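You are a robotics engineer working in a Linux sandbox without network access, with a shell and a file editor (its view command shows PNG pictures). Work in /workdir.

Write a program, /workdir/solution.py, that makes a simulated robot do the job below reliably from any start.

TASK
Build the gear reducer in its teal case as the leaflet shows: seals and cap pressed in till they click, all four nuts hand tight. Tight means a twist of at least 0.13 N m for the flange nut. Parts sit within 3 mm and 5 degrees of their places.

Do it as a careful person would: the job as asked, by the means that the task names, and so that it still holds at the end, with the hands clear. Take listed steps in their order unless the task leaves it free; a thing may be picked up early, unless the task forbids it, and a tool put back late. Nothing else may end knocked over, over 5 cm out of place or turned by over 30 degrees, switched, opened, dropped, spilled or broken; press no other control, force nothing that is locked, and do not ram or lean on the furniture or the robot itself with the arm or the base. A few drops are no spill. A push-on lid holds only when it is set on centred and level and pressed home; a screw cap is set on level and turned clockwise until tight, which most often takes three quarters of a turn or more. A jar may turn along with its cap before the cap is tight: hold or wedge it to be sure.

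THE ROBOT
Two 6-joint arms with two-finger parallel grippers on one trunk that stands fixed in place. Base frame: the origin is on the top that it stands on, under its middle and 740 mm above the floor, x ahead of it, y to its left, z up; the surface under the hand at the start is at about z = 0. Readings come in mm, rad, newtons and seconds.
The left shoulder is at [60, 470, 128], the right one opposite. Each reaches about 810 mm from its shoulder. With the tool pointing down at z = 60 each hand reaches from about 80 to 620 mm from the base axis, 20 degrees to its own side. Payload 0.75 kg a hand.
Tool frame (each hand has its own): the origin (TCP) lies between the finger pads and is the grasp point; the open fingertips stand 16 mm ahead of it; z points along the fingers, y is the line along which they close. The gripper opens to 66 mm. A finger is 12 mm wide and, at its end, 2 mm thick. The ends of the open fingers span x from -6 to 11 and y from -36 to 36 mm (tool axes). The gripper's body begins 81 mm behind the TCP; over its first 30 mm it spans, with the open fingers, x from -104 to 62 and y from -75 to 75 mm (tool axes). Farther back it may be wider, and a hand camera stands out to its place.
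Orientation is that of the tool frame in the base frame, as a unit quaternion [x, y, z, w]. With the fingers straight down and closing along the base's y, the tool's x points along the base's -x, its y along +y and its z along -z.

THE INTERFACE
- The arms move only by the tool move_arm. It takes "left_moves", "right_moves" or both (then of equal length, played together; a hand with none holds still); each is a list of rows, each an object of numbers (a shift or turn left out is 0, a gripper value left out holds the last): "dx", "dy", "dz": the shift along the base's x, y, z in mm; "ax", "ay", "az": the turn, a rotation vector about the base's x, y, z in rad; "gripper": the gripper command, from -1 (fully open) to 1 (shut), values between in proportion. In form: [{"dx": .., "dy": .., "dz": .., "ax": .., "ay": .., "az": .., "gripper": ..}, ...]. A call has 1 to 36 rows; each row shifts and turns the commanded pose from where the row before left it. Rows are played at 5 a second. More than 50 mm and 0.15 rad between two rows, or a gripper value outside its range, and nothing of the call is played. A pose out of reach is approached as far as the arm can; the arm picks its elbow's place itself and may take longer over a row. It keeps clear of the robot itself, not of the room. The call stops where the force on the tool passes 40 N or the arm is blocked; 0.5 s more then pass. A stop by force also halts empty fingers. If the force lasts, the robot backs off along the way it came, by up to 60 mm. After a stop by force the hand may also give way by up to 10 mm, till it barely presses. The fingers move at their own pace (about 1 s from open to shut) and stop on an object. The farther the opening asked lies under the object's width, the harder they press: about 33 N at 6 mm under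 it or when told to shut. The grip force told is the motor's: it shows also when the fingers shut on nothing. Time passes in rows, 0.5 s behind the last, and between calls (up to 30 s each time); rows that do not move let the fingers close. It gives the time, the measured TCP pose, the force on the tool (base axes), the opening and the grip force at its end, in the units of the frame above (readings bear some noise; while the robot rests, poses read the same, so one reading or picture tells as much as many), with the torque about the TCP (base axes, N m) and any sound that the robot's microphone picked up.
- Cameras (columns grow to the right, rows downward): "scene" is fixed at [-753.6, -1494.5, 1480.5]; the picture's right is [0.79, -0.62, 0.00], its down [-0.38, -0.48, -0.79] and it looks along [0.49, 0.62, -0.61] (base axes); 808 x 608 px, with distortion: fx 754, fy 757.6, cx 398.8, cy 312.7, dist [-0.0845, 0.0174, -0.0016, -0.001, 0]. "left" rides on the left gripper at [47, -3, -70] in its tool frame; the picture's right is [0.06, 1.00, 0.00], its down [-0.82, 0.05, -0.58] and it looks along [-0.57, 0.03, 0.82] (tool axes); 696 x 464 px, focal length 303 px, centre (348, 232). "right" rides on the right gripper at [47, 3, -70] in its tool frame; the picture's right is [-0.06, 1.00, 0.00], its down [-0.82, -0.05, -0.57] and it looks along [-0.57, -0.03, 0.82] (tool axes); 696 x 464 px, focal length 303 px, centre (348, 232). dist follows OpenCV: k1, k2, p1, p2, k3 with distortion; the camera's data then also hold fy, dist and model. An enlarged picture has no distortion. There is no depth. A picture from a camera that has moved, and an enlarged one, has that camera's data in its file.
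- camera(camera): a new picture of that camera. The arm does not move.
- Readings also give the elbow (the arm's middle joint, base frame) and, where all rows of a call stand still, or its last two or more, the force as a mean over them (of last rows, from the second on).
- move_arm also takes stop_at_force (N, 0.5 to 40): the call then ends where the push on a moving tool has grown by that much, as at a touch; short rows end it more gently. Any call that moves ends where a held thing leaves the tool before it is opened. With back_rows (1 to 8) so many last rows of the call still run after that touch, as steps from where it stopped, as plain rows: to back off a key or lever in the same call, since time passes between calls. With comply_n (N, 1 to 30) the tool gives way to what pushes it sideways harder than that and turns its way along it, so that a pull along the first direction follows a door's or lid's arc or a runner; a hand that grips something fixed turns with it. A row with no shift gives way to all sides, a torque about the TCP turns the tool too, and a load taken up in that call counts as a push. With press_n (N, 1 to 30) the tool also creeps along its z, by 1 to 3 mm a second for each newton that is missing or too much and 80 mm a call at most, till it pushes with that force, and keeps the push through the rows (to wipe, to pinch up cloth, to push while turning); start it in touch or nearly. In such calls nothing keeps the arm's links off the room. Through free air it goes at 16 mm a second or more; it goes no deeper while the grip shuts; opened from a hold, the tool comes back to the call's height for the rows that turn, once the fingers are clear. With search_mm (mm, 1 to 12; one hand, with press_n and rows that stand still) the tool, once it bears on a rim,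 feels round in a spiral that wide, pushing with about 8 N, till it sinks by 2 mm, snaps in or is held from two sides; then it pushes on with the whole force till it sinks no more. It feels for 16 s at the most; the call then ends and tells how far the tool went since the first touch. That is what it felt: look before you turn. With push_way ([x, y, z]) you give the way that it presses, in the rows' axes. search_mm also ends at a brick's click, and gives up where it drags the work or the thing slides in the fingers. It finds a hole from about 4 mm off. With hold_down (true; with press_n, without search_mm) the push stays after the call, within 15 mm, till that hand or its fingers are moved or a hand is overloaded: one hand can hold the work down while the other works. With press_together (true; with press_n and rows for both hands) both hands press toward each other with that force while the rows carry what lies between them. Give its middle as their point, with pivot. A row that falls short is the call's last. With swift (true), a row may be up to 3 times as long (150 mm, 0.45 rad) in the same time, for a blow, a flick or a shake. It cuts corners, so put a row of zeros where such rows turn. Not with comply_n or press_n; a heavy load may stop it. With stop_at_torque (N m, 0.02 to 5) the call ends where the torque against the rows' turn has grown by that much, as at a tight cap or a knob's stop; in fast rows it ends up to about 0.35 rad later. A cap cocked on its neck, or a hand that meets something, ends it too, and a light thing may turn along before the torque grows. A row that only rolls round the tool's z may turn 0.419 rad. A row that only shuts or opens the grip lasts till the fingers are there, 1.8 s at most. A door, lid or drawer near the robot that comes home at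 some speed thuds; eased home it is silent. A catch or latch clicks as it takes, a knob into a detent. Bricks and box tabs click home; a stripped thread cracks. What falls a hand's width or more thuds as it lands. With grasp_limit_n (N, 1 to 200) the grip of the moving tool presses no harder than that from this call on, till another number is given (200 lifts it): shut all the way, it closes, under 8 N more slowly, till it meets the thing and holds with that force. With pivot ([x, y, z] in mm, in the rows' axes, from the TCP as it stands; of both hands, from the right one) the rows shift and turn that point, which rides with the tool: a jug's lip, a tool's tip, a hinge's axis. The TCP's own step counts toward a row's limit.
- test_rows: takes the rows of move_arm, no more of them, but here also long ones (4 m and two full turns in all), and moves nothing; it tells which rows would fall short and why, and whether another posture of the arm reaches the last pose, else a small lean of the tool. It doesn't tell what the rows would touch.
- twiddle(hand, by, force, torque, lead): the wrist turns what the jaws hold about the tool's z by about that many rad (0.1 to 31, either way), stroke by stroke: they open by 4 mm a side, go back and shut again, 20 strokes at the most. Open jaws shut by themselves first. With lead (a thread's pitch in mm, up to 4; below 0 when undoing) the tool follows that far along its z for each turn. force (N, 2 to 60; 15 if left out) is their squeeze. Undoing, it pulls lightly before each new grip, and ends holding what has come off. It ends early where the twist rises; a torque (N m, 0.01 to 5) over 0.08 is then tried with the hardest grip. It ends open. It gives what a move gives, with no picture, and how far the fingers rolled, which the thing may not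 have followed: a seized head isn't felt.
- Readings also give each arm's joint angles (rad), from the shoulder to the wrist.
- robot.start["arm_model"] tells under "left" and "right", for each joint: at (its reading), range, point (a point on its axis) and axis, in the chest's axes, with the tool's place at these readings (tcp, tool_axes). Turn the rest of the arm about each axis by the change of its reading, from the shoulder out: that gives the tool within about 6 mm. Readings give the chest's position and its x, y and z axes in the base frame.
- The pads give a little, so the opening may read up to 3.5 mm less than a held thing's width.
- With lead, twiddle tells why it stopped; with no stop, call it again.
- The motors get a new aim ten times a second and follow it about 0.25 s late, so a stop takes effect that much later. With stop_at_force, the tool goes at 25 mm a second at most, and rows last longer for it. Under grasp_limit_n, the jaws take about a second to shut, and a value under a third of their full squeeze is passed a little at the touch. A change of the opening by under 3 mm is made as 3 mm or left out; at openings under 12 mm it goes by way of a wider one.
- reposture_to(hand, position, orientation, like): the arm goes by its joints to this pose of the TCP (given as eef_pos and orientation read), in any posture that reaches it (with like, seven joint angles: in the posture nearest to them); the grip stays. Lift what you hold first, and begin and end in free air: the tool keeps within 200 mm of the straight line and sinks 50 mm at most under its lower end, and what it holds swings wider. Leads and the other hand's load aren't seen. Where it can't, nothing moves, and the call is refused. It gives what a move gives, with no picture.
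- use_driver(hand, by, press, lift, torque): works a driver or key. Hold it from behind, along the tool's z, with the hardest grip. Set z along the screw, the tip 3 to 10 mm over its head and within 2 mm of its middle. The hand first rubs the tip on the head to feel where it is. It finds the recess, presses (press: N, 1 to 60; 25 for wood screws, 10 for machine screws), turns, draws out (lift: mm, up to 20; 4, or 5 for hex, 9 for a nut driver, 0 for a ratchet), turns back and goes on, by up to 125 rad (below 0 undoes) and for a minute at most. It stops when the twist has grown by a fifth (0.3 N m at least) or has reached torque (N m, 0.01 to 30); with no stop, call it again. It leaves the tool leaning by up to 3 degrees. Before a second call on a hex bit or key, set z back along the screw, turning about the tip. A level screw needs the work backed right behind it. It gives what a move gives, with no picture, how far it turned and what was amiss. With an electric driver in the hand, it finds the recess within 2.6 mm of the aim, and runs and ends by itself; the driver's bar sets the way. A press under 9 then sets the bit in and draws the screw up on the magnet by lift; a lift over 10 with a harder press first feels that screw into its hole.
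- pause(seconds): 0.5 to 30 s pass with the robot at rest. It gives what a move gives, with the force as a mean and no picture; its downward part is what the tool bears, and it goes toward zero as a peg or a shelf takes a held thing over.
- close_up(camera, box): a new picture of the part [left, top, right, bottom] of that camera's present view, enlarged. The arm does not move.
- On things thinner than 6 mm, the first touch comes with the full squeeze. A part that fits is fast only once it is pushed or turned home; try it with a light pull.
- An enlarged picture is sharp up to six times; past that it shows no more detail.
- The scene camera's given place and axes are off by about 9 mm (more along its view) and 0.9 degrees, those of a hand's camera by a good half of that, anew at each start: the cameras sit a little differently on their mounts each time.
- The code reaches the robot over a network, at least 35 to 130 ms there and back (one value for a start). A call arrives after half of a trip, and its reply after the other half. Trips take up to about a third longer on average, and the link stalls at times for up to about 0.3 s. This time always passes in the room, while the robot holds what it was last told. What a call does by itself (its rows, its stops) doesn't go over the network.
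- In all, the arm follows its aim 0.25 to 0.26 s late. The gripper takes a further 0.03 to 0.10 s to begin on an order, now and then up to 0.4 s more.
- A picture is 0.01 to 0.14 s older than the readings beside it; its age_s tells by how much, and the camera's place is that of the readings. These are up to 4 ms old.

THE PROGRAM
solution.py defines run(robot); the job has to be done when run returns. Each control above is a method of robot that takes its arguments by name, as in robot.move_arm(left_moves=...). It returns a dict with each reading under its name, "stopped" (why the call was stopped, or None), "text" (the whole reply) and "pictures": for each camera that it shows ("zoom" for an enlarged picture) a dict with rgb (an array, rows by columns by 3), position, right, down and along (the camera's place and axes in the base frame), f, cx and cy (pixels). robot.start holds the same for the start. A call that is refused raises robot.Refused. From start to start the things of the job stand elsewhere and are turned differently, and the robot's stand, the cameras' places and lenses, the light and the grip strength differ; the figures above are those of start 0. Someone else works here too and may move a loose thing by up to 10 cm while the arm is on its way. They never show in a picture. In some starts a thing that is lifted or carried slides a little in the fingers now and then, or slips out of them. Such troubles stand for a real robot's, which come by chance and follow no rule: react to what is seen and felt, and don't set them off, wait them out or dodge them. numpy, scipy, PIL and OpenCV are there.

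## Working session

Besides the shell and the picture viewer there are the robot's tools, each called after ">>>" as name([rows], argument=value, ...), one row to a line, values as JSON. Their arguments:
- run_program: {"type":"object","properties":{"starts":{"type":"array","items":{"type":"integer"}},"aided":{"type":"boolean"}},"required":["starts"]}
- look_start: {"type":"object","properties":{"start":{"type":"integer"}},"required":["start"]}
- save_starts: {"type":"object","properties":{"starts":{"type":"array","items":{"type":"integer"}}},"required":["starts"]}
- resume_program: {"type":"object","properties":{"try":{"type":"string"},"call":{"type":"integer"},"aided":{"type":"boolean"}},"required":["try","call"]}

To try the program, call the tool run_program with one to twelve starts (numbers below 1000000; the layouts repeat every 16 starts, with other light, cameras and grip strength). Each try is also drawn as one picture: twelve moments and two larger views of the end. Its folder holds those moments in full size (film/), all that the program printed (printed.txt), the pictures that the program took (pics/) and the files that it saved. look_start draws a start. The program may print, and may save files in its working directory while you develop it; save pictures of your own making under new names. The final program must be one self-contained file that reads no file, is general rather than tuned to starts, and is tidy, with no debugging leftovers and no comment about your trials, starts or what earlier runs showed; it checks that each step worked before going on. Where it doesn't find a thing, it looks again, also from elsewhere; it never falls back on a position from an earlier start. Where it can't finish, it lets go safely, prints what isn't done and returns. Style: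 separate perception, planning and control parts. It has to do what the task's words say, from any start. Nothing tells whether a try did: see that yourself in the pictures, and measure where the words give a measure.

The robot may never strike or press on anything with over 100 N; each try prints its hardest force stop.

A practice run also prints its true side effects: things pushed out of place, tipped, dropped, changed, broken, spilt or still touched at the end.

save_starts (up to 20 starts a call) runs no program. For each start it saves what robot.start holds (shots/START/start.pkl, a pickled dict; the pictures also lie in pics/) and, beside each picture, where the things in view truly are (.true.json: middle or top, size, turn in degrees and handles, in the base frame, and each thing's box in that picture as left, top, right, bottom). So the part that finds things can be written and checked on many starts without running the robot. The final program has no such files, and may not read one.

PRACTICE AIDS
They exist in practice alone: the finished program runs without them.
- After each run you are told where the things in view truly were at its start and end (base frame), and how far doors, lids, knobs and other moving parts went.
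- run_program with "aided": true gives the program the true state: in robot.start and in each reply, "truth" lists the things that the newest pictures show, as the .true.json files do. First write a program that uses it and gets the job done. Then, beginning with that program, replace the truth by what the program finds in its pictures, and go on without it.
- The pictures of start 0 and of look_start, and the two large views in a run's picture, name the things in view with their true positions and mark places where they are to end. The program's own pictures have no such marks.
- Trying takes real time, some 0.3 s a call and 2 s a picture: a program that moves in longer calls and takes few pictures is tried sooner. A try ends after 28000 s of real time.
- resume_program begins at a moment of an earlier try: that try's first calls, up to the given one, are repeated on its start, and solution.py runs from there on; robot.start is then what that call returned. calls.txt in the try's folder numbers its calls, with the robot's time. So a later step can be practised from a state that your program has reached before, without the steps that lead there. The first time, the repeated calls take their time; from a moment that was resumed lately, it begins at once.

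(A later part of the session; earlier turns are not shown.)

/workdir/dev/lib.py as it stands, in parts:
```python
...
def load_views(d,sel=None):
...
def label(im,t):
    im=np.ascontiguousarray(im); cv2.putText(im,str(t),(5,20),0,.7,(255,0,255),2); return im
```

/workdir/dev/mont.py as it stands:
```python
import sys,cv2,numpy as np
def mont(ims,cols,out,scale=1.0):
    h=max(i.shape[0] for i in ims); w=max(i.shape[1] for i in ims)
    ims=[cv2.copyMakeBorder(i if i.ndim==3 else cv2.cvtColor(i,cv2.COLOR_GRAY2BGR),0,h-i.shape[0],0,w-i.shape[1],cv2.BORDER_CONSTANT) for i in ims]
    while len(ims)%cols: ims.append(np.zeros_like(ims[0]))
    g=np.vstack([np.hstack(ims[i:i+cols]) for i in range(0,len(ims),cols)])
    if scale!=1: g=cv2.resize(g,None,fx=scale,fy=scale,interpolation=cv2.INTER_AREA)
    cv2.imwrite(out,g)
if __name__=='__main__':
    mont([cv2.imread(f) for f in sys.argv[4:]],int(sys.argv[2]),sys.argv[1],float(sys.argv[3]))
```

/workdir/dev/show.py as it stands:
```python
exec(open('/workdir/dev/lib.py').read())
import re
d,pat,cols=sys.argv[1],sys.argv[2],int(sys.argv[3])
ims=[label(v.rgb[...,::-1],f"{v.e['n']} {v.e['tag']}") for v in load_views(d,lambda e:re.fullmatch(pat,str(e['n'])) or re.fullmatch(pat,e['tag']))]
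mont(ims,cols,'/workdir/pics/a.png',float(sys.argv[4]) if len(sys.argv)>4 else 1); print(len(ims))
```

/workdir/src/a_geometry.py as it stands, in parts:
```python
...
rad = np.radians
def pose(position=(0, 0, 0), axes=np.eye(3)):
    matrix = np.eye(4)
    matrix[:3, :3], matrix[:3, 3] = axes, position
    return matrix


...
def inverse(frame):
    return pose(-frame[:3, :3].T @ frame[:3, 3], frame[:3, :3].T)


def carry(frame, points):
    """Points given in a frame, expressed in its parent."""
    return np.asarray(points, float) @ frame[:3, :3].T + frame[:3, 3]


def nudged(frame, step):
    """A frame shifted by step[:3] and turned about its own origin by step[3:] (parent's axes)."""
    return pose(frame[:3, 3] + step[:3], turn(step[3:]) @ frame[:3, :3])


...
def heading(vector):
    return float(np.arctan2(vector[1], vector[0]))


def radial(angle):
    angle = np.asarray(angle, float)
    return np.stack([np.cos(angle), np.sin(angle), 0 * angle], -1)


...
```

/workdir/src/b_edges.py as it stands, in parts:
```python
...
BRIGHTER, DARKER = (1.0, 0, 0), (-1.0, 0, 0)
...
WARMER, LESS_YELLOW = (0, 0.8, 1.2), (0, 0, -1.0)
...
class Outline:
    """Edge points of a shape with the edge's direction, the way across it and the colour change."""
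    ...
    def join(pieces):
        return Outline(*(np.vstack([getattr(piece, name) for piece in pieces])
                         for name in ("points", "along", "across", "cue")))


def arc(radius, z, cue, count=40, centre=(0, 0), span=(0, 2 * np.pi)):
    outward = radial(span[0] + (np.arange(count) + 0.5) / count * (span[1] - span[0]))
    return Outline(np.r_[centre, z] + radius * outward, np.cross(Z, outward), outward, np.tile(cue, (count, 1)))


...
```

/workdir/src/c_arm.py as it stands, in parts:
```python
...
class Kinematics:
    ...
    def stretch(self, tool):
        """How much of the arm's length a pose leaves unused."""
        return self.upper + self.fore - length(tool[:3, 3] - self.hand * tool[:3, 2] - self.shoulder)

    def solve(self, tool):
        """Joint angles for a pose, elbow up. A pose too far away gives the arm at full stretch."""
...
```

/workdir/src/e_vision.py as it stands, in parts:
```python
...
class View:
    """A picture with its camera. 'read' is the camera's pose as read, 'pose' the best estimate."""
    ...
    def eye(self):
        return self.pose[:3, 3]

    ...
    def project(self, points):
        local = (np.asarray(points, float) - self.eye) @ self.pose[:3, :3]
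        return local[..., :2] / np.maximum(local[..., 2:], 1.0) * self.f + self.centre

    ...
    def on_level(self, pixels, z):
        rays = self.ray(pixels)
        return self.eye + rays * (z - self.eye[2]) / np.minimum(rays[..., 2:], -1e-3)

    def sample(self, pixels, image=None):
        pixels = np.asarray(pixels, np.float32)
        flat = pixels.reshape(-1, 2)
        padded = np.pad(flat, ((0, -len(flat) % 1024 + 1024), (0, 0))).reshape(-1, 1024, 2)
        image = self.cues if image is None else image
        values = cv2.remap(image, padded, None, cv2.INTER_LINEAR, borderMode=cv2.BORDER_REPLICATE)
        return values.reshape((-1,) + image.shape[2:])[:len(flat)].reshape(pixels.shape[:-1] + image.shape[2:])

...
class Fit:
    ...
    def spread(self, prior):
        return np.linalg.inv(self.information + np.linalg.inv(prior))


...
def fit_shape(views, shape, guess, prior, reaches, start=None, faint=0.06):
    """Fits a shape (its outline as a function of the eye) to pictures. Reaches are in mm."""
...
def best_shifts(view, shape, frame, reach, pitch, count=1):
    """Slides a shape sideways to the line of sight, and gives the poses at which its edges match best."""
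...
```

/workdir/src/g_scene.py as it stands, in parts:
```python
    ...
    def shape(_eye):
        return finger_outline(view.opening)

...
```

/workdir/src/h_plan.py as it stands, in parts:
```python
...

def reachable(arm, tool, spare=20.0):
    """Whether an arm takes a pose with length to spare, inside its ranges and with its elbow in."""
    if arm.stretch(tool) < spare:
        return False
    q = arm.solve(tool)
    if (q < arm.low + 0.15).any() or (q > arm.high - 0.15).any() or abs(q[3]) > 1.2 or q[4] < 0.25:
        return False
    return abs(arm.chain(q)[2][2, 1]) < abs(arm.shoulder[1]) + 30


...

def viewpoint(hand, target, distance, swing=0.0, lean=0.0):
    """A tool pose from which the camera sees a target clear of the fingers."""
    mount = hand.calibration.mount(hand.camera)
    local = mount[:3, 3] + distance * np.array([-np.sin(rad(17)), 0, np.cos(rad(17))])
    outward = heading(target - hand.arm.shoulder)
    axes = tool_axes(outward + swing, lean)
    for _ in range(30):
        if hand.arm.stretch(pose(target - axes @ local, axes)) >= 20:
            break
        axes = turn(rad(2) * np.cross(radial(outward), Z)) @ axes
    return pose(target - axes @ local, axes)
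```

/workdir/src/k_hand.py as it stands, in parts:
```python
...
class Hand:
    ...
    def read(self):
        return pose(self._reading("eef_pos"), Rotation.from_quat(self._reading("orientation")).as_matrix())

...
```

>>> run_program(starts=[0,3,6,12], aided=true)

```text
start 0: the program ran to its end; ended at 127 s after 92 calls; force stops 0; side effects: none; picture: runs/010_start0/film.png
truly, at the start (base frame, mm): small ball bearing middle [320.0, -500.0, 6.0], turned 29.0 degrees; small ball bearing middle [129.0, -61.0, 6.0], turned 150.0 degrees; large ball bearing middle [55.0, -235.0, 6.0], turned 141.0 degrees; small ball bearing middle [335.0, -432.0, 6.0], turned 107.0 degrees; small ball bearing middle [477.0, -429.0, 6.0], turned -178.0 degrees; large ball bearing middle [297.0, -250.0, 6.0], turned 170.0 degrees; hollow output shaft middle [386.0, -248.0, 44.0], turned -135.0 degrees; input pinion shaft middle [422.0, -361.0, 52.0], turned 72.0 degrees; layshaft gear middle [606.0, -290.0, 34.0], turned -9.0 degrees; bronze output wheel middle [259.0, 91.0, 13.0], turned 167.0 degrees; spacer sleeve middle [314.0, 197.0, 8.0], turned -45.0 degrees; green gasket middle [305.0, 344.0, 11.0], turned -90.0 degrees; gear case cover middle [475.0, 251.0, 12.0], turned -90.0 degrees; small oil seal middle [233.0, -8.0, 4.0], turned 39.0 degrees; blind cap middle [387.0, -166.0, 4.0], turned -168.0 degrees; large oil seal middle [331.0, -339.0, 4.0], turned -169.0 degrees
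truly, at the end (base frame, mm): small ball bearing middle [320.0, -500.0, 6.0], turned 29.0 degrees; small ball bearing middle [129.0, -61.0, 6.0], turned 150.0 degrees; large ball bearing middle [55.0, -235.0, 6.0], turned 141.0 degrees; small ball bearing middle [335.0, -432.0, 6.0], turned 107.0 degrees; small ball bearing middle [477.0, -429.0, 6.0], turned -178.0 degrees; large ball bearing middle [297.0, -250.0, 6.0], turned 170.0 degrees; hollow output shaft middle [386.0, -248.0, 44.0], turned -135.0 degrees; input pinion shaft middle [422.0, -361.0, 52.0], turned 72.0 degrees; layshaft gear middle [606.0, -290.0, 34.0], turned -9.0 degrees; bronze output wheel middle [259.0, 91.0, 13.0], turned 167.0 degrees; spacer sleeve middle [314.0, 197.0, 8.0], turned -45.0 degrees; green gasket middle [305.0, 344.0, 11.0], turned -90.0 degrees; gear case cover middle [475.0, 251.0, 12.0], turned -90.0 degrees; small oil seal middle [233.0, -8.0, 4.0], turned 39.0 degrees; blind cap middle [387.0, -166.0, 4.0], turned -168.0 degrees; large oil seal middle [331.0, -339.0, 4.0], turned -169.0 degrees

start 3: the program ran to its end; ended at 137 s after 95 calls; force stops 0; side effects: none; picture: runs/010_start3/film.png
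truly, at the start (base frame, mm): small ball bearing middle [328.0, -431.0, 6.0], turned 147.0 degrees; small ball bearing middle [115.0, -114.0, 6.0], turned -51.0 degrees; large ball bearing middle [47.0, -289.0, 6.0], turned 162.0 degrees; small ball bearing middle [517.0, 2.0, 6.0], turned 107.0 degrees; small ball bearing middle [341.0, -357.0, 6.0], turned 142.0 degrees; large ball bearing middle [221.0, -136.0, 6.0], turned -152.0 degrees; hollow output shaft middle [313.0, -121.0, 44.0], turned -135.0 degrees; input pinion shaft middle [250.0, -347.0, 52.0], turned -72.0 degrees; layshaft gear middle [564.0, -378.0, 27.0], turned -90.0 degrees; bronze output wheel middle [173.0, 72.0, 13.0], turned -171.0 degrees; spacer sleeve middle [406.0, -180.0, 8.0], turned 13.0 degrees; green gasket middle [305.0, 344.0, 11.0], turned -90.0 degrees; gear case cover middle [475.0, 251.0, 12.0], turned -90.0 degrees; small oil seal middle [287.0, -207.0, 4.0], turned -83.0 degrees; blind cap middle [507.0, -468.0, 4.0], turned 171.0 degrees; large oil seal middle [409.0, -448.0, 4.0], turned 58.0 degrees
truly, at the end (base frame, mm): small ball bearing middle [328.0, -431.0, 6.0], turned 147.0 degrees; small ball bearing middle [115.0, -114.0, 6.0], turned -51.0 degrees; large ball bearing middle [47.0, -289.0, 6.0], turned 162.0 degrees; small ball bearing middle [517.0, 2.0, 6.0], turned 107.0 degrees; small ball bearing middle [341.0, -357.0, 6.0], turned 142.0 degrees; large ball bearing middle [221.0, -136.0, 6.0], turned -152.0 degrees; hollow output shaft middle [313.0, -121.0, 44.0], turned -135.0 degrees; input pinion shaft middle [250.0, -347.0, 52.0], turned -72.0 degrees; layshaft gear middle [564.0, -378.0, 27.0], turned -90.0 degrees; bronze output wheel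 middle [173.0, 72.0, 13.0], turned -171.0 degrees; spacer sleeve middle [406.0, -180.0, 8.0], turned 13.0 degrees; green gasket middle [305.0, 344.0, 11.0], turned -90.0 degrees; gear case cover middle [475.0, 251.0, 12.0], turned -90.0 degrees; small oil seal middle [287.0, -207.0, 4.0], turned -83.0 degrees; blind cap middle [507.0, -468.0, 4.0], turned 171.0 degrees; large oil seal middle [409.0, -448.0, 4.0], turned 58.0 degrees

start 6: the program crashed; ended at 66 s after 64 calls; force stops 0; side effects: none; picture: runs/010_start6/film.png
truly, at the start (base frame, mm): small ball bearing middle [230.0, -432.0, 6.0], turned 165.0 degrees; small ball bearing middle [85.0, -23.0, 6.0], turned -80.0 degrees; large ball bearing middle [220.0, -240.0, 6.0], turned -91.0 degrees; small ball bearing middle [254.0, -308.0, 6.0], turned 39.0 degrees; small ball bearing middle [191.0, -172.0, 6.0], turned 1.0 degrees; large ball bearing middle [376.0, -420.0, 6.0], turned 9.0 degrees; input pinion shaft middle [581.0, -266.0, 15.0], turned -90.0 degrees; layshaft gear middle [540.0, -376.0, 34.0], turned -27.0 degrees; bronze output wheel middle [133.0, 160.0, 13.0], turned 5.0 degrees; spacer sleeve middle [225.0, -90.0, 8.0], turned 165.0 degrees; green gasket middle [255.0, 344.0, 11.0], turned -90.0 degrees; gear case cover middle [462.0, 338.0, 12.0], turned -87.0 degrees; small oil seal middle [161.0, -96.0, 4.0], turned 143.0 degrees; blind cap middle [323.0, -336.0, 4.0], turned 108.0 degrees; large oil seal middle [318.0, -221.0, 4.0], turned -38.0 degrees; flange nut middle [236.0, 60.0, 6.0], turned -109.0 degrees
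truly, at the end (base frame, mm): small ball bearing middle [230.0, -432.0, 6.0], turned 165.0 degrees; small ball bearing middle [85.0, -23.0, 6.0], turned -80.0 degrees; large ball bearing middle [220.0, -240.0, 6.0], turned -91.0 degrees; small ball bearing middle [254.0, -308.0, 6.0], turned 39.0 degrees; small ball bearing middle [191.0, -172.0, 6.0], turned 1.0 degrees; large ball bearing middle [376.0, -420.0, 6.0], turned 9.0 degrees; hollow output shaft middle [460.0, -75.0, 44.0], turned 2.0 degrees; input pinion shaft middle [581.0, -266.0, 15.0], turned -90.0 degrees; layshaft gear middle [540.0, -376.0, 34.0], turned -27.0 degrees; bronze output wheel middle [133.0, 160.0, 13.0], turned 5.0 degrees; spacer sleeve middle [225.0, -90.0, 8.0], turned 165.0 degrees; green gasket middle [255.0, 344.0, 11.0], turned -90.0 degrees; gear case cover middle [462.0, 338.0, 12.0], turned -87.0 degrees; small oil seal middle [161.0, -96.0, 4.0], turned 143.0 degrees; blind cap middle [323.0, -336.0, 4.0], turned 108.0 degrees; large oil seal middle [318.0, -221.0, 4.0], turned -38.0 degrees
Traceback (most recent call last):
  File "solution.py", line 983, in run
    hand=cell.take(side)
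  File "solution.py", line 887, in take
    self.park(self.hands["left" if side == "right" else "right"])
    ~~~~~~~~~^^^^^^^^^^^^^^^^^^^^^^^^^^^^^^^^^^^^^^^^^^^^^^^^^^^^
  File "solution.py", line 883, in park
    hand.travel(goal, CLEAR_LEVEL + 30)
    ~~~~~~~~~~~^^^^^^^^^^^^^^^^^^^^^^^^
  File "solution.py", line 834, in travel
    raise Trouble(f"the {self.side} arm was stopped on its way")
<run_path>.Trouble: the left arm was stopped on its way

start 12: the program ran to its end; ended at 100 s after 84 calls; force stops 0; side effects: none; picture: runs/010_start12/film.png
truly, at the start (base frame, mm): small ball bearing middle [352.0, -295.0, 6.0], turned 10.0 degrees; small ball bearing middle [417.0, -485.0, 6.0], turned -38.0 degrees; large ball bearing middle [161.0, -320.0, 6.0], turned -104.0 degrees; small ball bearing middle [228.0, -110.0, 6.0], turned 89.0 degrees; small ball bearing middle [231.0, -461.0, 6.0], turned 71.0 degrees; large ball bearing middle [411.0, -208.0, 6.0], turned -164.0 degrees; hollow output shaft middle [515.0, -158.0, 44.0], turned 22.0 degrees; input pinion shaft middle [635.0, -330.0, 52.0], turned -12.0 degrees; layshaft gear middle [500.0, -368.0, 38.0], turned -90.0 degrees; bronze output wheel middle [317.0, 172.0, 13.0], turned -88.0 degrees; spacer sleeve middle [131.0, 46.0, 8.0], turned -96.0 degrees; green gasket middle [305.0, 344.0, 11.0], turned -90.0 degrees; gear case cover middle [475.0, 251.0, 12.0], turned -90.0 degrees; small oil seal middle [272.0, -370.0, 4.0], turned 37.0 degrees; blind cap middle [425.0, -362.0, 4.0], turned -90.0 degrees; large oil seal middle [345.0, -411.0, 4.0], turned -175.0 degrees
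truly, at the end (base frame, mm): small ball bearing middle [352.0, -295.0, 6.0], turned 10.0 degrees; small ball bearing middle [417.0, -485.0, 6.0], turned -38.0 degrees; large ball bearing middle [161.0, -320.0, 6.0], turned -104.0 degrees; small ball bearing middle [228.0, -110.0, 6.0], turned 89.0 degrees; small ball bearing middle [231.0, -461.0, 6.0], turned 71.0 degrees; large ball bearing middle [411.0, -208.0, 6.0], turned -164.0 degrees; hollow output shaft middle [515.0, -158.0, 44.0], turned 22.0 degrees; input pinion shaft middle [635.0, -330.0, 52.0], turned -12.0 degrees; layshaft gear middle [500.0, -368.0, 38.0], turned -90.0 degrees; bronze output wheel middle [317.0, 172.0, 13.0], turned -88.0 degrees; spacer sleeve middle [131.0, 46.0, 8.0], turned -96.0 degrees; green gasket middle [305.0, 344.0, 11.0], turned -90.0 degrees; gear case cover middle [475.0, 251.0, 12.0], turned -90.0 degrees; small oil seal middle [272.0, -370.0, 4.0], turned 37.0 degrees; blind cap middle [425.0, -362.0, 4.0], turned -90.0 degrees; large oil seal middle [345.0, -411.0, 4.0], turned -175.0 degrees
```

```bash
cd /workdir; cat runs/010_start6/notes.txt; tail -32 runs/010_start6/replies.txt | cut -c1-600; python3 dev/show.py 010_start0 '1|2|3|4|8|9|10|11' 4 .7
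```

```text
   31   27 c33 p15 case right 0.75 1
   35   31 c35 p16 case right 0.63 2
   37   33 c37 p17 case right 0.69 3
   40   36 c39 p18 case right 0.75 4
   43   38 c41 p19 case right 0.65 5
   45   40 c43 p20 case right 0.73 6
   50   46 c47 p21 case left 0.68 1
   53   49 c49 p22 case left 0.64 2
   56   50 c51 p23 case left 0.65 3
   59   54 c53 p24 case left 0.63 4
   61   56 c55 p25 case left 0.65 5
   62   57 c57 p26 case left 0.68 6
   62   57 c57 p26 [[  1.    -0.01   0.   364.69]
 [  0.01   1.    -0.    -7.75]
 [ -0.     0.     1.     0.  ]
 [  0.     0.     0.     1.  ]]
right_torque: [0.0, -0.02, 0.02]
right_gripper_width: 66.1
right_gripper_force: 0.1
right_joint angles: [0.194, -0.3, 0.0, 1.738, 0.003, 1.698, 0.236]
right_elbow: [28.9, -475.9, 432.0]
left joints allow a turn about the tool's z of: [4.189, -1.92]
chest position: [-0.0, 0.0, 128.0]
chest axes: [[1.0, 0.0, 0.0], [0.0, 1.0, 0.0], [0.0, 0.0, 1.0]]
64 move_arm {'left_moves': 9} 
 clock: 65.5
left_eef_pos: [198.2, 231.3, 220.4]
left_orientation: [0.199, 0.968, -0.001, 0.15]
left_wrist_force: [0.0, -0.3, 2.2]
left_torque: [0.09, 0.06, 0.03]
left_gripper_width: 66.1
left_gripper_force: 0.0
left_joint angles: [1.23, -0.391, 0.0, 2.018, -0.262, 1.361, 0.86]
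left_elbow: [40.0, 526.0, 428.1]
right_eef_pos: [321.6, -417.8, 272.1]
right_orientation: [0.021, 1.0, 0.003, 0.004]
right_wrist_force: [-0.6, -0.2, -1.0]
right_torque: [0.01, -0.02, 0.0]
right_gripper_width: 66.1
right_gripper_force: 0.1
right_joint angles: [0.194, -0.302, 0.0, 1.738, 0.003, 1.698, 0.236]
right_elbow: [28.9, -475.9, 432.0]
left joints allow a turn about the tool's z of: [3.84, -2.094]
the left upper arm leant on something, up to 23 N
chest position: [-0.0, 0.0, 128.0]
chest axes: [[1.0, 0.0, 0.0], [0.0, 1.0, 0.0], [0.0, 0.0, 1.0]]
stops so far: 1
stopped in row 6 (left hand): the arm was blocked; the commanded pose is now the measured one
8
```

View /workdir/pics/a.png

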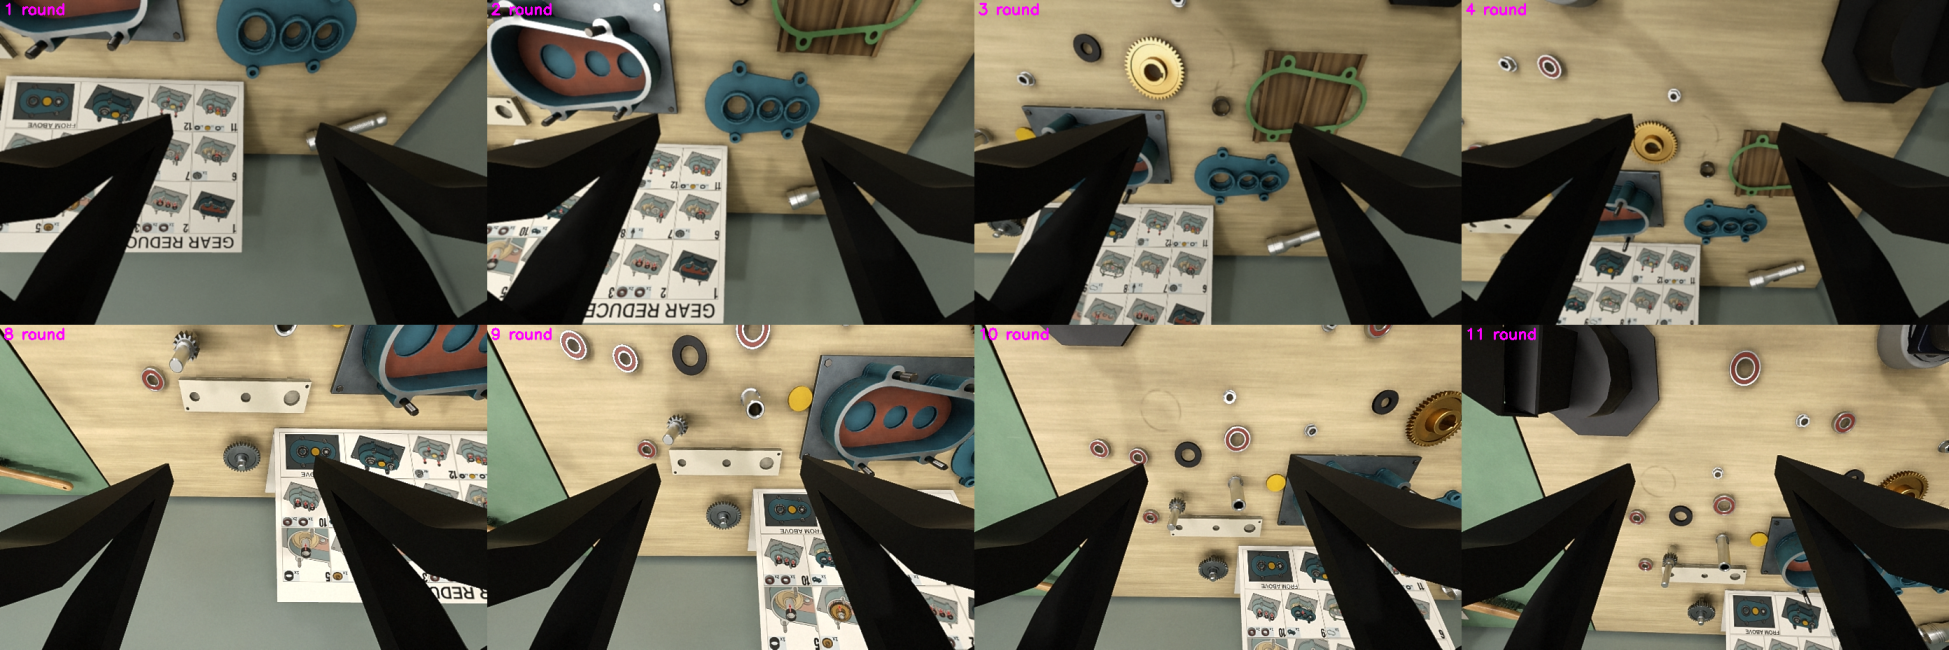

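```bash
cd /workdir; python3 - <<'EOF'
p='/workdir/src/h_plan.py'; s=open(p).read()
a=s.index('def reachable'); b=s.index('def viewpoint')
s=s[:a]+'''def elbow_room(arm, tool):
    """How far an elbow may still swing out to the left, where the wall is."""
    q = arm.solve(tool)
    elbow = arm.shoulder[1] + arm.upper * np.sin(q[1] + arm.crook) * np.sin(q[0])
    return abs(arm.shoulder[1]) + 30 - elbow


def reachable(arm, tool, spare=20.0):
    """Whether an arm takes a pose with length to spare, inside its ranges and with its elbow in."""
    if arm.stretch(tool) < spare:
        return False
    q = arm.solve(tool)
    in_range = (q > arm.low + 0.15).all() and (q < arm.high - 0.15).all() and abs(q[3]) < 1.2 and q[4] > 0.25
    return in_range and elbow_room(arm, tool) > 0


def within_reach(arm, tool, spare=14.0):
    """The same TCP, with the wrist swung in or out as far as the arm's reach and its elbow ask."""
    axis = np.cross(radial(heading(tool[:3, 3] - arm.shoulder)), Z)
    for _ in range(45):
        way = 1 if arm.stretch(tool) < spare else -1 if elbow_room(arm, tool) < -5 else 0
        if not way:
            break
        tool = nudged(tool, np.r_[0, 0, 0, way * rad(1) * axis])
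    return tool


'''+s[b:]
open(p,'w').write(s)
EOF
python3 dev/show.py 010_start0 'hollow.*|flange.*' 4 .7
```

```text
4
```

View /workdir/pics/a.png

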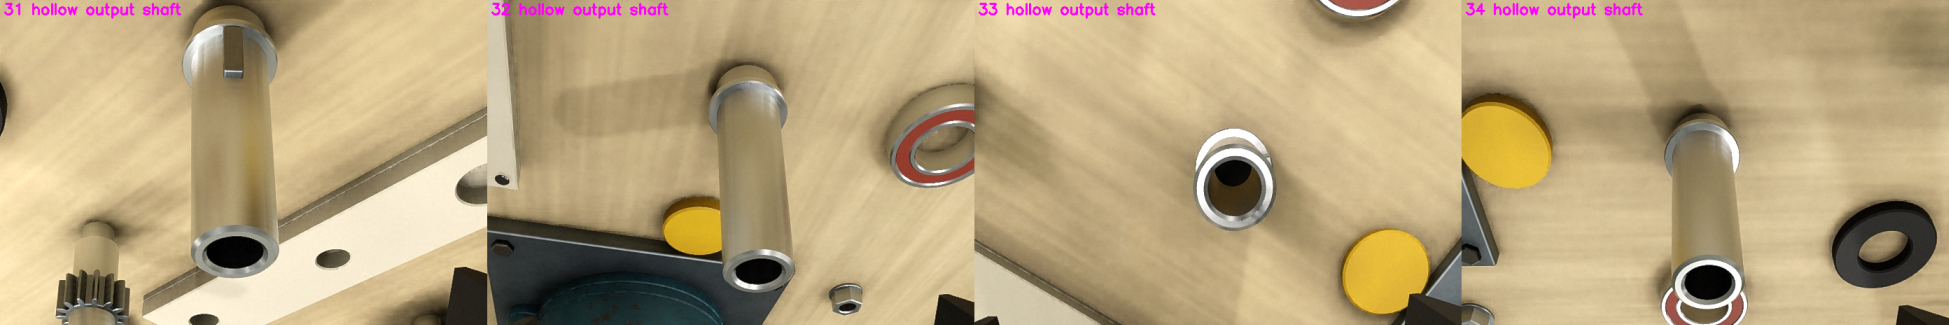

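```bash
cd /workdir; cat > dev/rect.py <<'EOF'
exec(open('/workdir/dev/lib.py').read())
def truth(v,name): return [t for t in v.e['truth'] if name in t['name']][0]
def axis_at(v,c,circles,reach=10):
    sh=lambda eye:Outline.join([arc(r,z,cue,40) for r,z,cue in circles])
    F=pose([c[0],c[1],0]); best=None
    for S in best_shifts(v,sh,F,reach,.7,3):
        p=v.on_level(v.project(S[:3,3]+circles[0][1]*Z),circles[0][1])*[1,1,0]
        f=fit_shape(v,sh,pose(p),spread(3,.01,.01),[1.5,1,.7,.5,.4]); best=f if best is None or f.matched>best.matched else best
    return best.pose
def side(v,F,R,z0,z1,k=7):
    o=F[:3,3]; u=np.cross(Z,radial(heading(v.eye-o)))
    r,z=np.meshgrid(np.arange(-R*k,R*k)/k,z1-np.arange((z1-z0)*k)/k)
    im=v.sample(v.project(o+r[...,None]*u+z[...,None]*Z),v.rgb)[...,::-1].copy()
    for zz in range(int(np.ceil(z0/5))*5,z1,5):
        y=int((z1-zz)*k); im[y,::4]=(255,0,255) if zz%10==0 else (255,255,0); cv2.putText(im,str(zz),(0,y),0,.4,(255,0,0),1)
    for rr in range(-int(R/5)*5,R,5):
        x=int((rr+R)*k); im[::4,x]=(255,0,255) if rr%10==0 else (255,255,0)
    return im
def top(v,F,R,z,k=7,Ry=None):
    Ry=Ry or R
    x,y=np.meshgrid(np.arange(-R*k,R*k)/k,-np.arange(-Ry*k,Ry*k)/k)
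    im=v.sample(v.project(carry(F,np.stack([x,y,0*x+z],-1))),v.rgb)[...,::-1].copy()
    for rr in range(-int(R/5)*5,R,5): im[::4,int((rr+R)*k)]=(255,0,255) if rr%10==0 else (255,255,0)
    for rr in range(-int(Ry/5)*5,Ry,5): im[int((rr+Ry)*k),::4]=(255,0,255) if rr%10==0 else (255,255,0)
    return im
EOF
for s in 3 12; do python3 - <<EOF
exec(open('/workdir/dev/lib.py').read())
print([(v.e['n'],v.e['tag'][:6]) for v in load_views('010_start$s',lambda e:e['n']>26)])
EOF
done; python3 - <<'EOF'
exec(open('/workdir/dev/lib.py').read())
print([(v.e['n'],v.e['tag'][:6]) for v in load_views('010_start0',lambda e:e['n']>26)])
ims=[label(v.rgb[...,::-1],f"{s}:{v.e['n']}") for s in(0,3,12) for v in load_views(f'010_start{s}',lambda e:e['n']>26 and not(s==0 and 'hollow' in e['tag']) and not (s>0 and ('gask' in e['tag'] or 'cover' in e['tag'])))]
mont(ims,6,'pics/a.png',.47)
EOF
```

```text
[(27, 'bronze'), (28, 'green '), (29, 'gear c'), (30, 'gear c'), (31, 'flange'), (32, 'hollow'), (33, 'hollow'), (34, 'hollow'), (35, 'hollow'), (36, 'input '), (37, 'input '), (38, 'input '), (39, 'input '), (40, 'input '), (41, 'laysha'), (42, 'laysha'), (43, 'laysha'), (44, 'laysha')]
[(27, 'bronze'), (28, 'green '), (29, 'gear c'), (30, 'gear c'), (31, 'input '), (32, 'input '), (33, 'input '), (34, 'input '), (35, 'input '), (36, 'laysha'), (37, 'laysha'), (38, 'laysha'), (39, 'laysha')]
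[(27, 'bronze'), (28, 'green '), (29, 'gear c'), (30, 'gear c'), (31, 'hollow'), (32, 'hollow'), (33, 'hollow'), (34, 'hollow'), (35, 'input '), (36, 'input '), (37, 'input '), (38, 'input '), (39, 'laysha'), (40, 'laysha'), (41, 'laysha'), (42, 'laysha'), (43, 'laysha')]
```

View /workdir/pics/a.png

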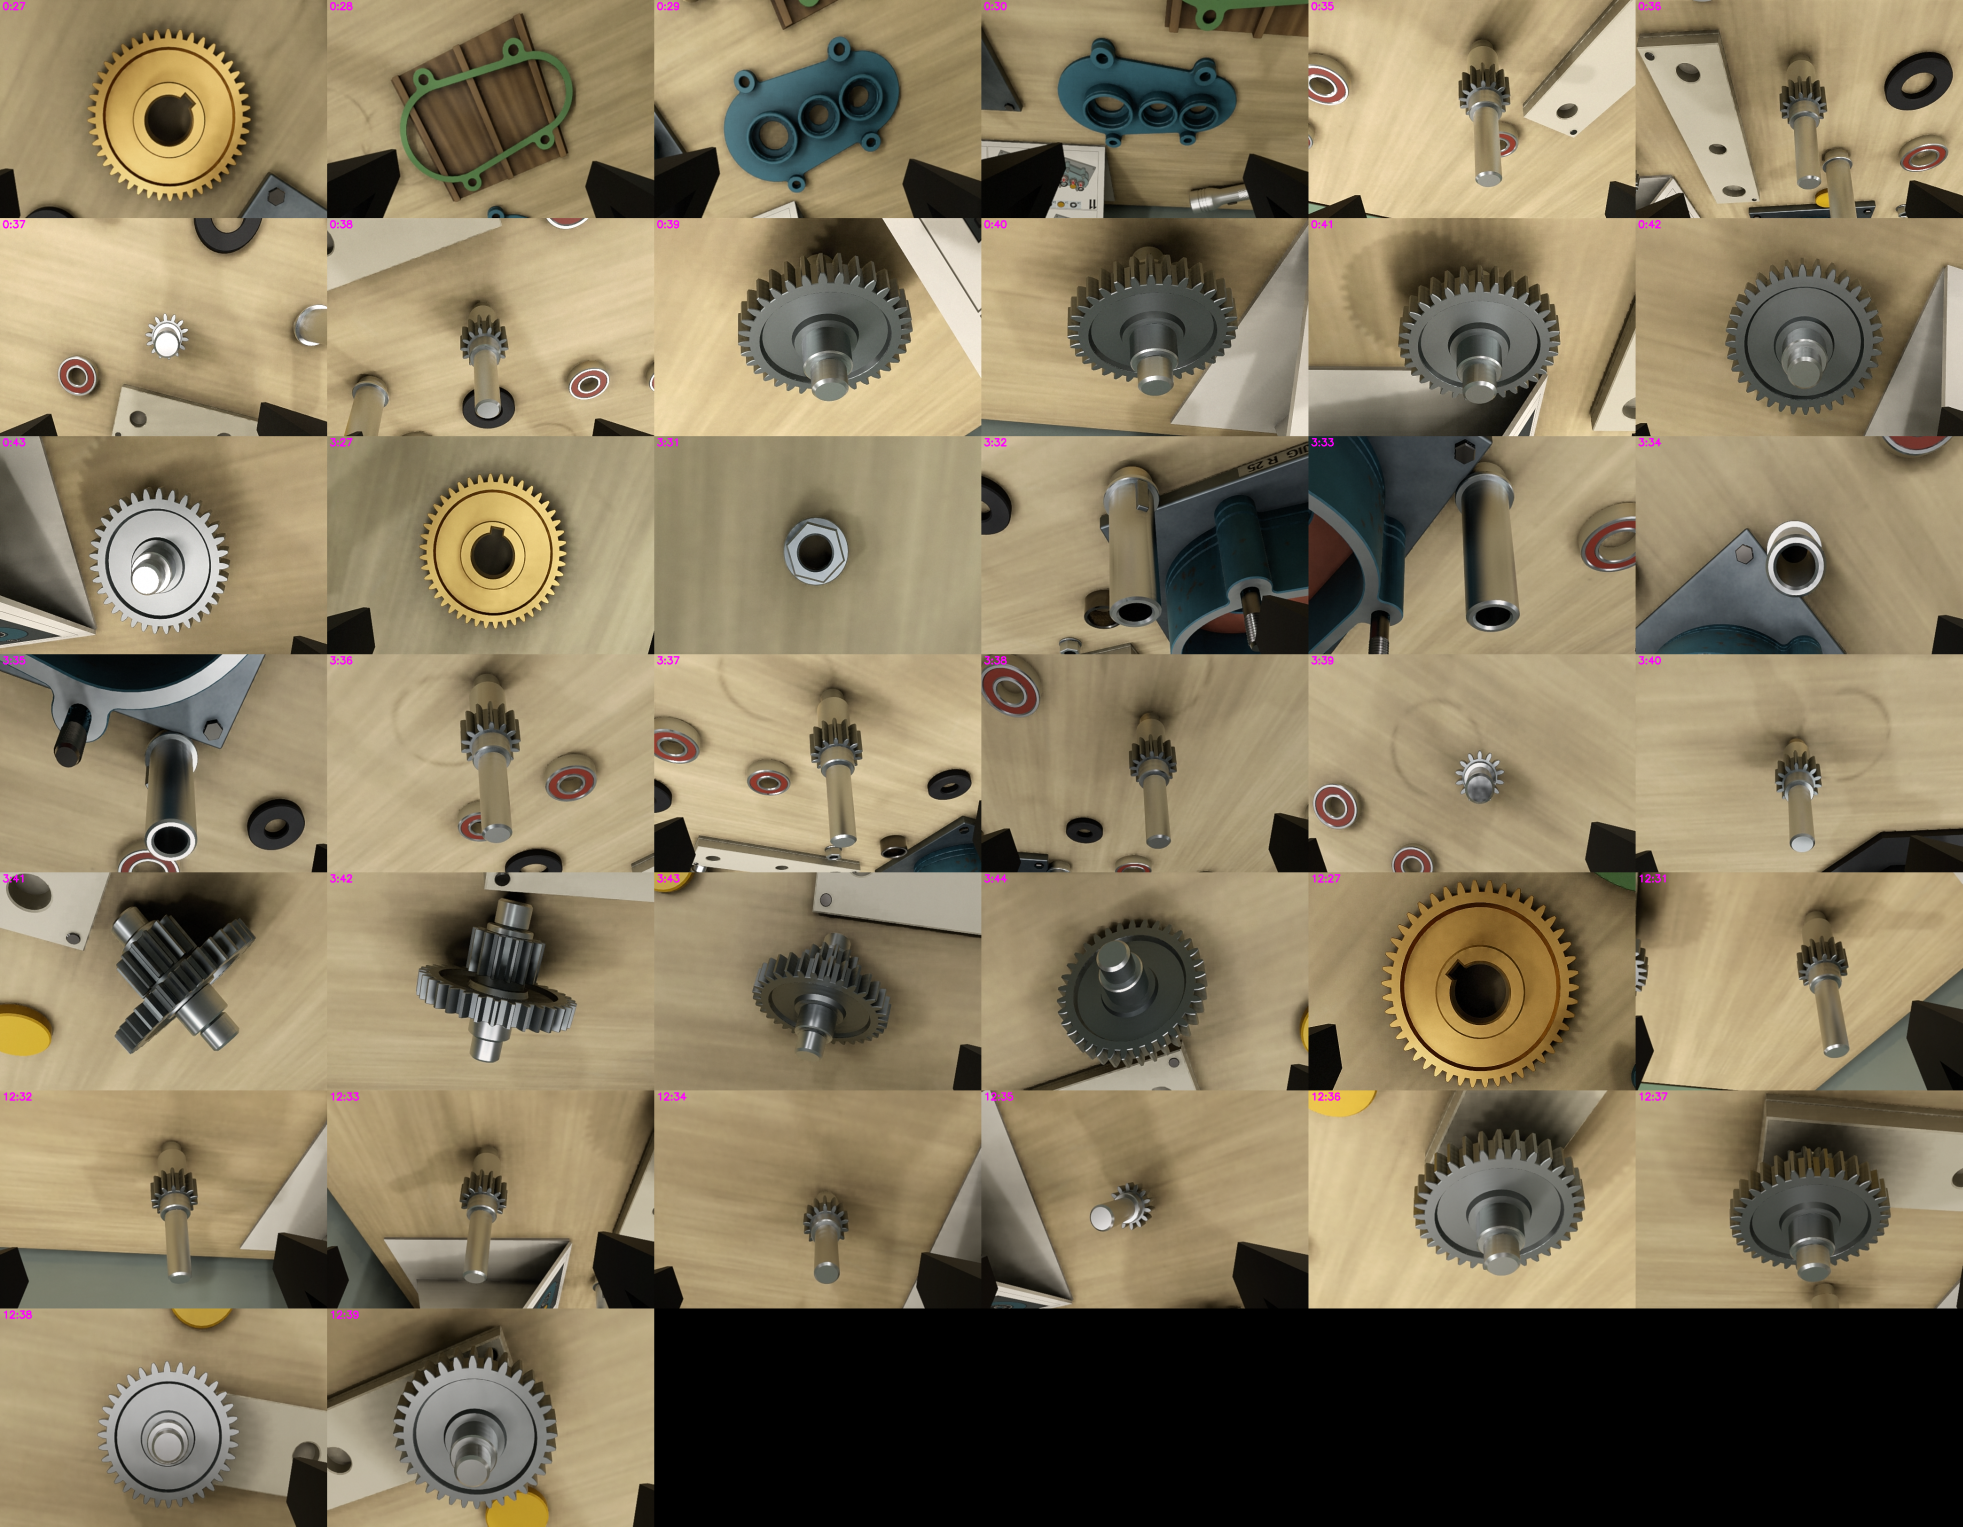

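```bash
cd /workdir; cat > /tmp/t.py <<'EOF'
exec(open('/workdir/dev/rect.py').read())
g=lambda s,n:load_views(f'010_start{s}',lambda e:e['n']==n)[0]
def side2(v,F,R,z0,z1,k=7):
    w=View.__new__(View); w.__dict__.update(v.__dict__); w.pose=inverse(F)@v.pose
    return side(w,np.eye(4),R,z0,z1,k)
ims=[]
v=g(0,31); F=axis_at(v,[386,-248],[(8.5,88,BRIGHTER)]); print(F[:3,3]); ims.append(side(v,F,22,-15,110))
v=g(3,32); F=axis_at(v,[313,-121],[(8.5,88,BRIGHTER)]); print(F[:3,3]); ims.append(side(v,F,22,-15,110))
v=g(3,36); F=axis_at(v,[250,-347],[(7,104,WARMER)]); print(F[:3,3]); ims.append(side(v,F,22,-15,110))
print(truth(g(3,41),'laysh'))
ims.append(cv2.resize(g(3,41).rgb[:,150:650,::-1],None,fx=1.85,fy=1.85,interpolation=cv2.INTER_CUBIC))
cv2.imwrite('pics/a.png',np.hstack([cv2.copyMakeBorder(i,0,875-i.shape[0],0,0,0) for i in ims]))
EOF
python3 /tmp/t.py
```

```text
[ 383.55 -247.34    0.  ]Traceback (most recent call last):
  File "/tmp/t.py", line 7, in <module>
    v=g(0,31); F=axis_at(v,[386,-248],[(8.5,88,BRIGHTER)]); print(F[:3,3]); ims.append(side(v,F,22,-15,110))
                                                                                       ~~~~^^^^^^^^^^^^^^^^
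  File "<string>", line 15, in side
IndexError: index 875 is out of bounds for axis 0 with size 875
```

View /workdir/pics/a.png

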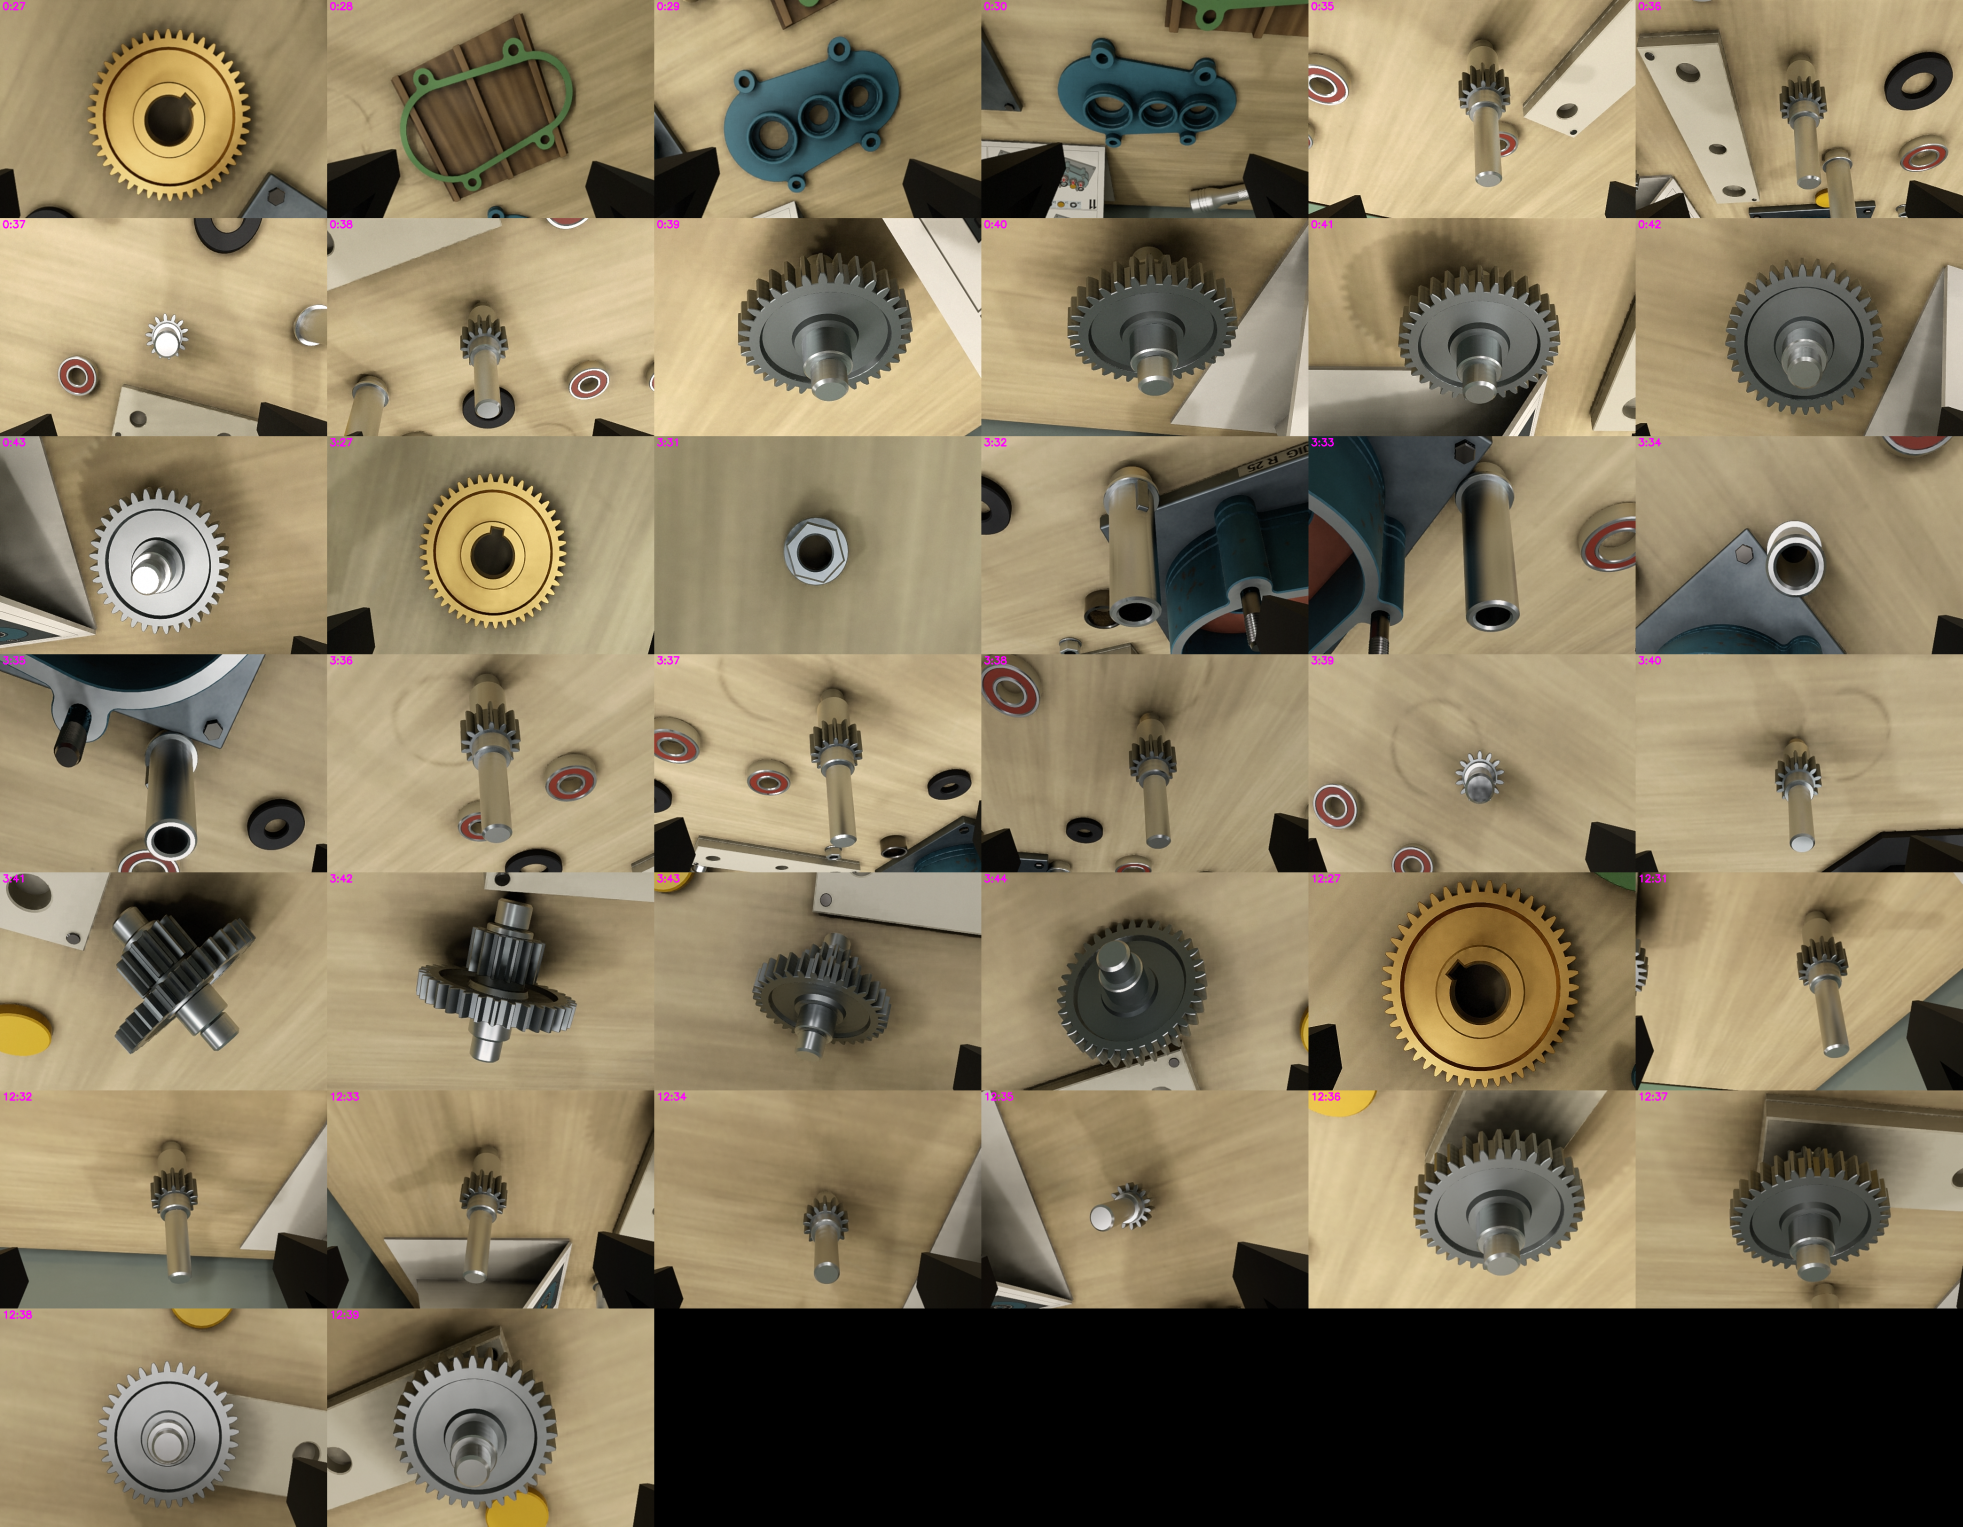

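```bash
cd /workdir; rm pics/a.png; sed -i 's/y=int((z1-zz)\*k); im/y=min(int((z1-zz)*k),len(im)-1); im/' dev/rect.py; python3 /tmp/t.py
```

```text
[ 383.55 -247.34    0.  ]
[ 312.13 -120.44    0.  ]
[ 250.38 -347.16    0.  ]
{'name': 'layshaft gear', 'centre': [564.0, -378.0, 27.0], 'size': [72.0, 72.0, 68.0], 'yaw': -90.0, 'tilt': 50, 'foot_top_z': [-29.0, 83.0]}
```

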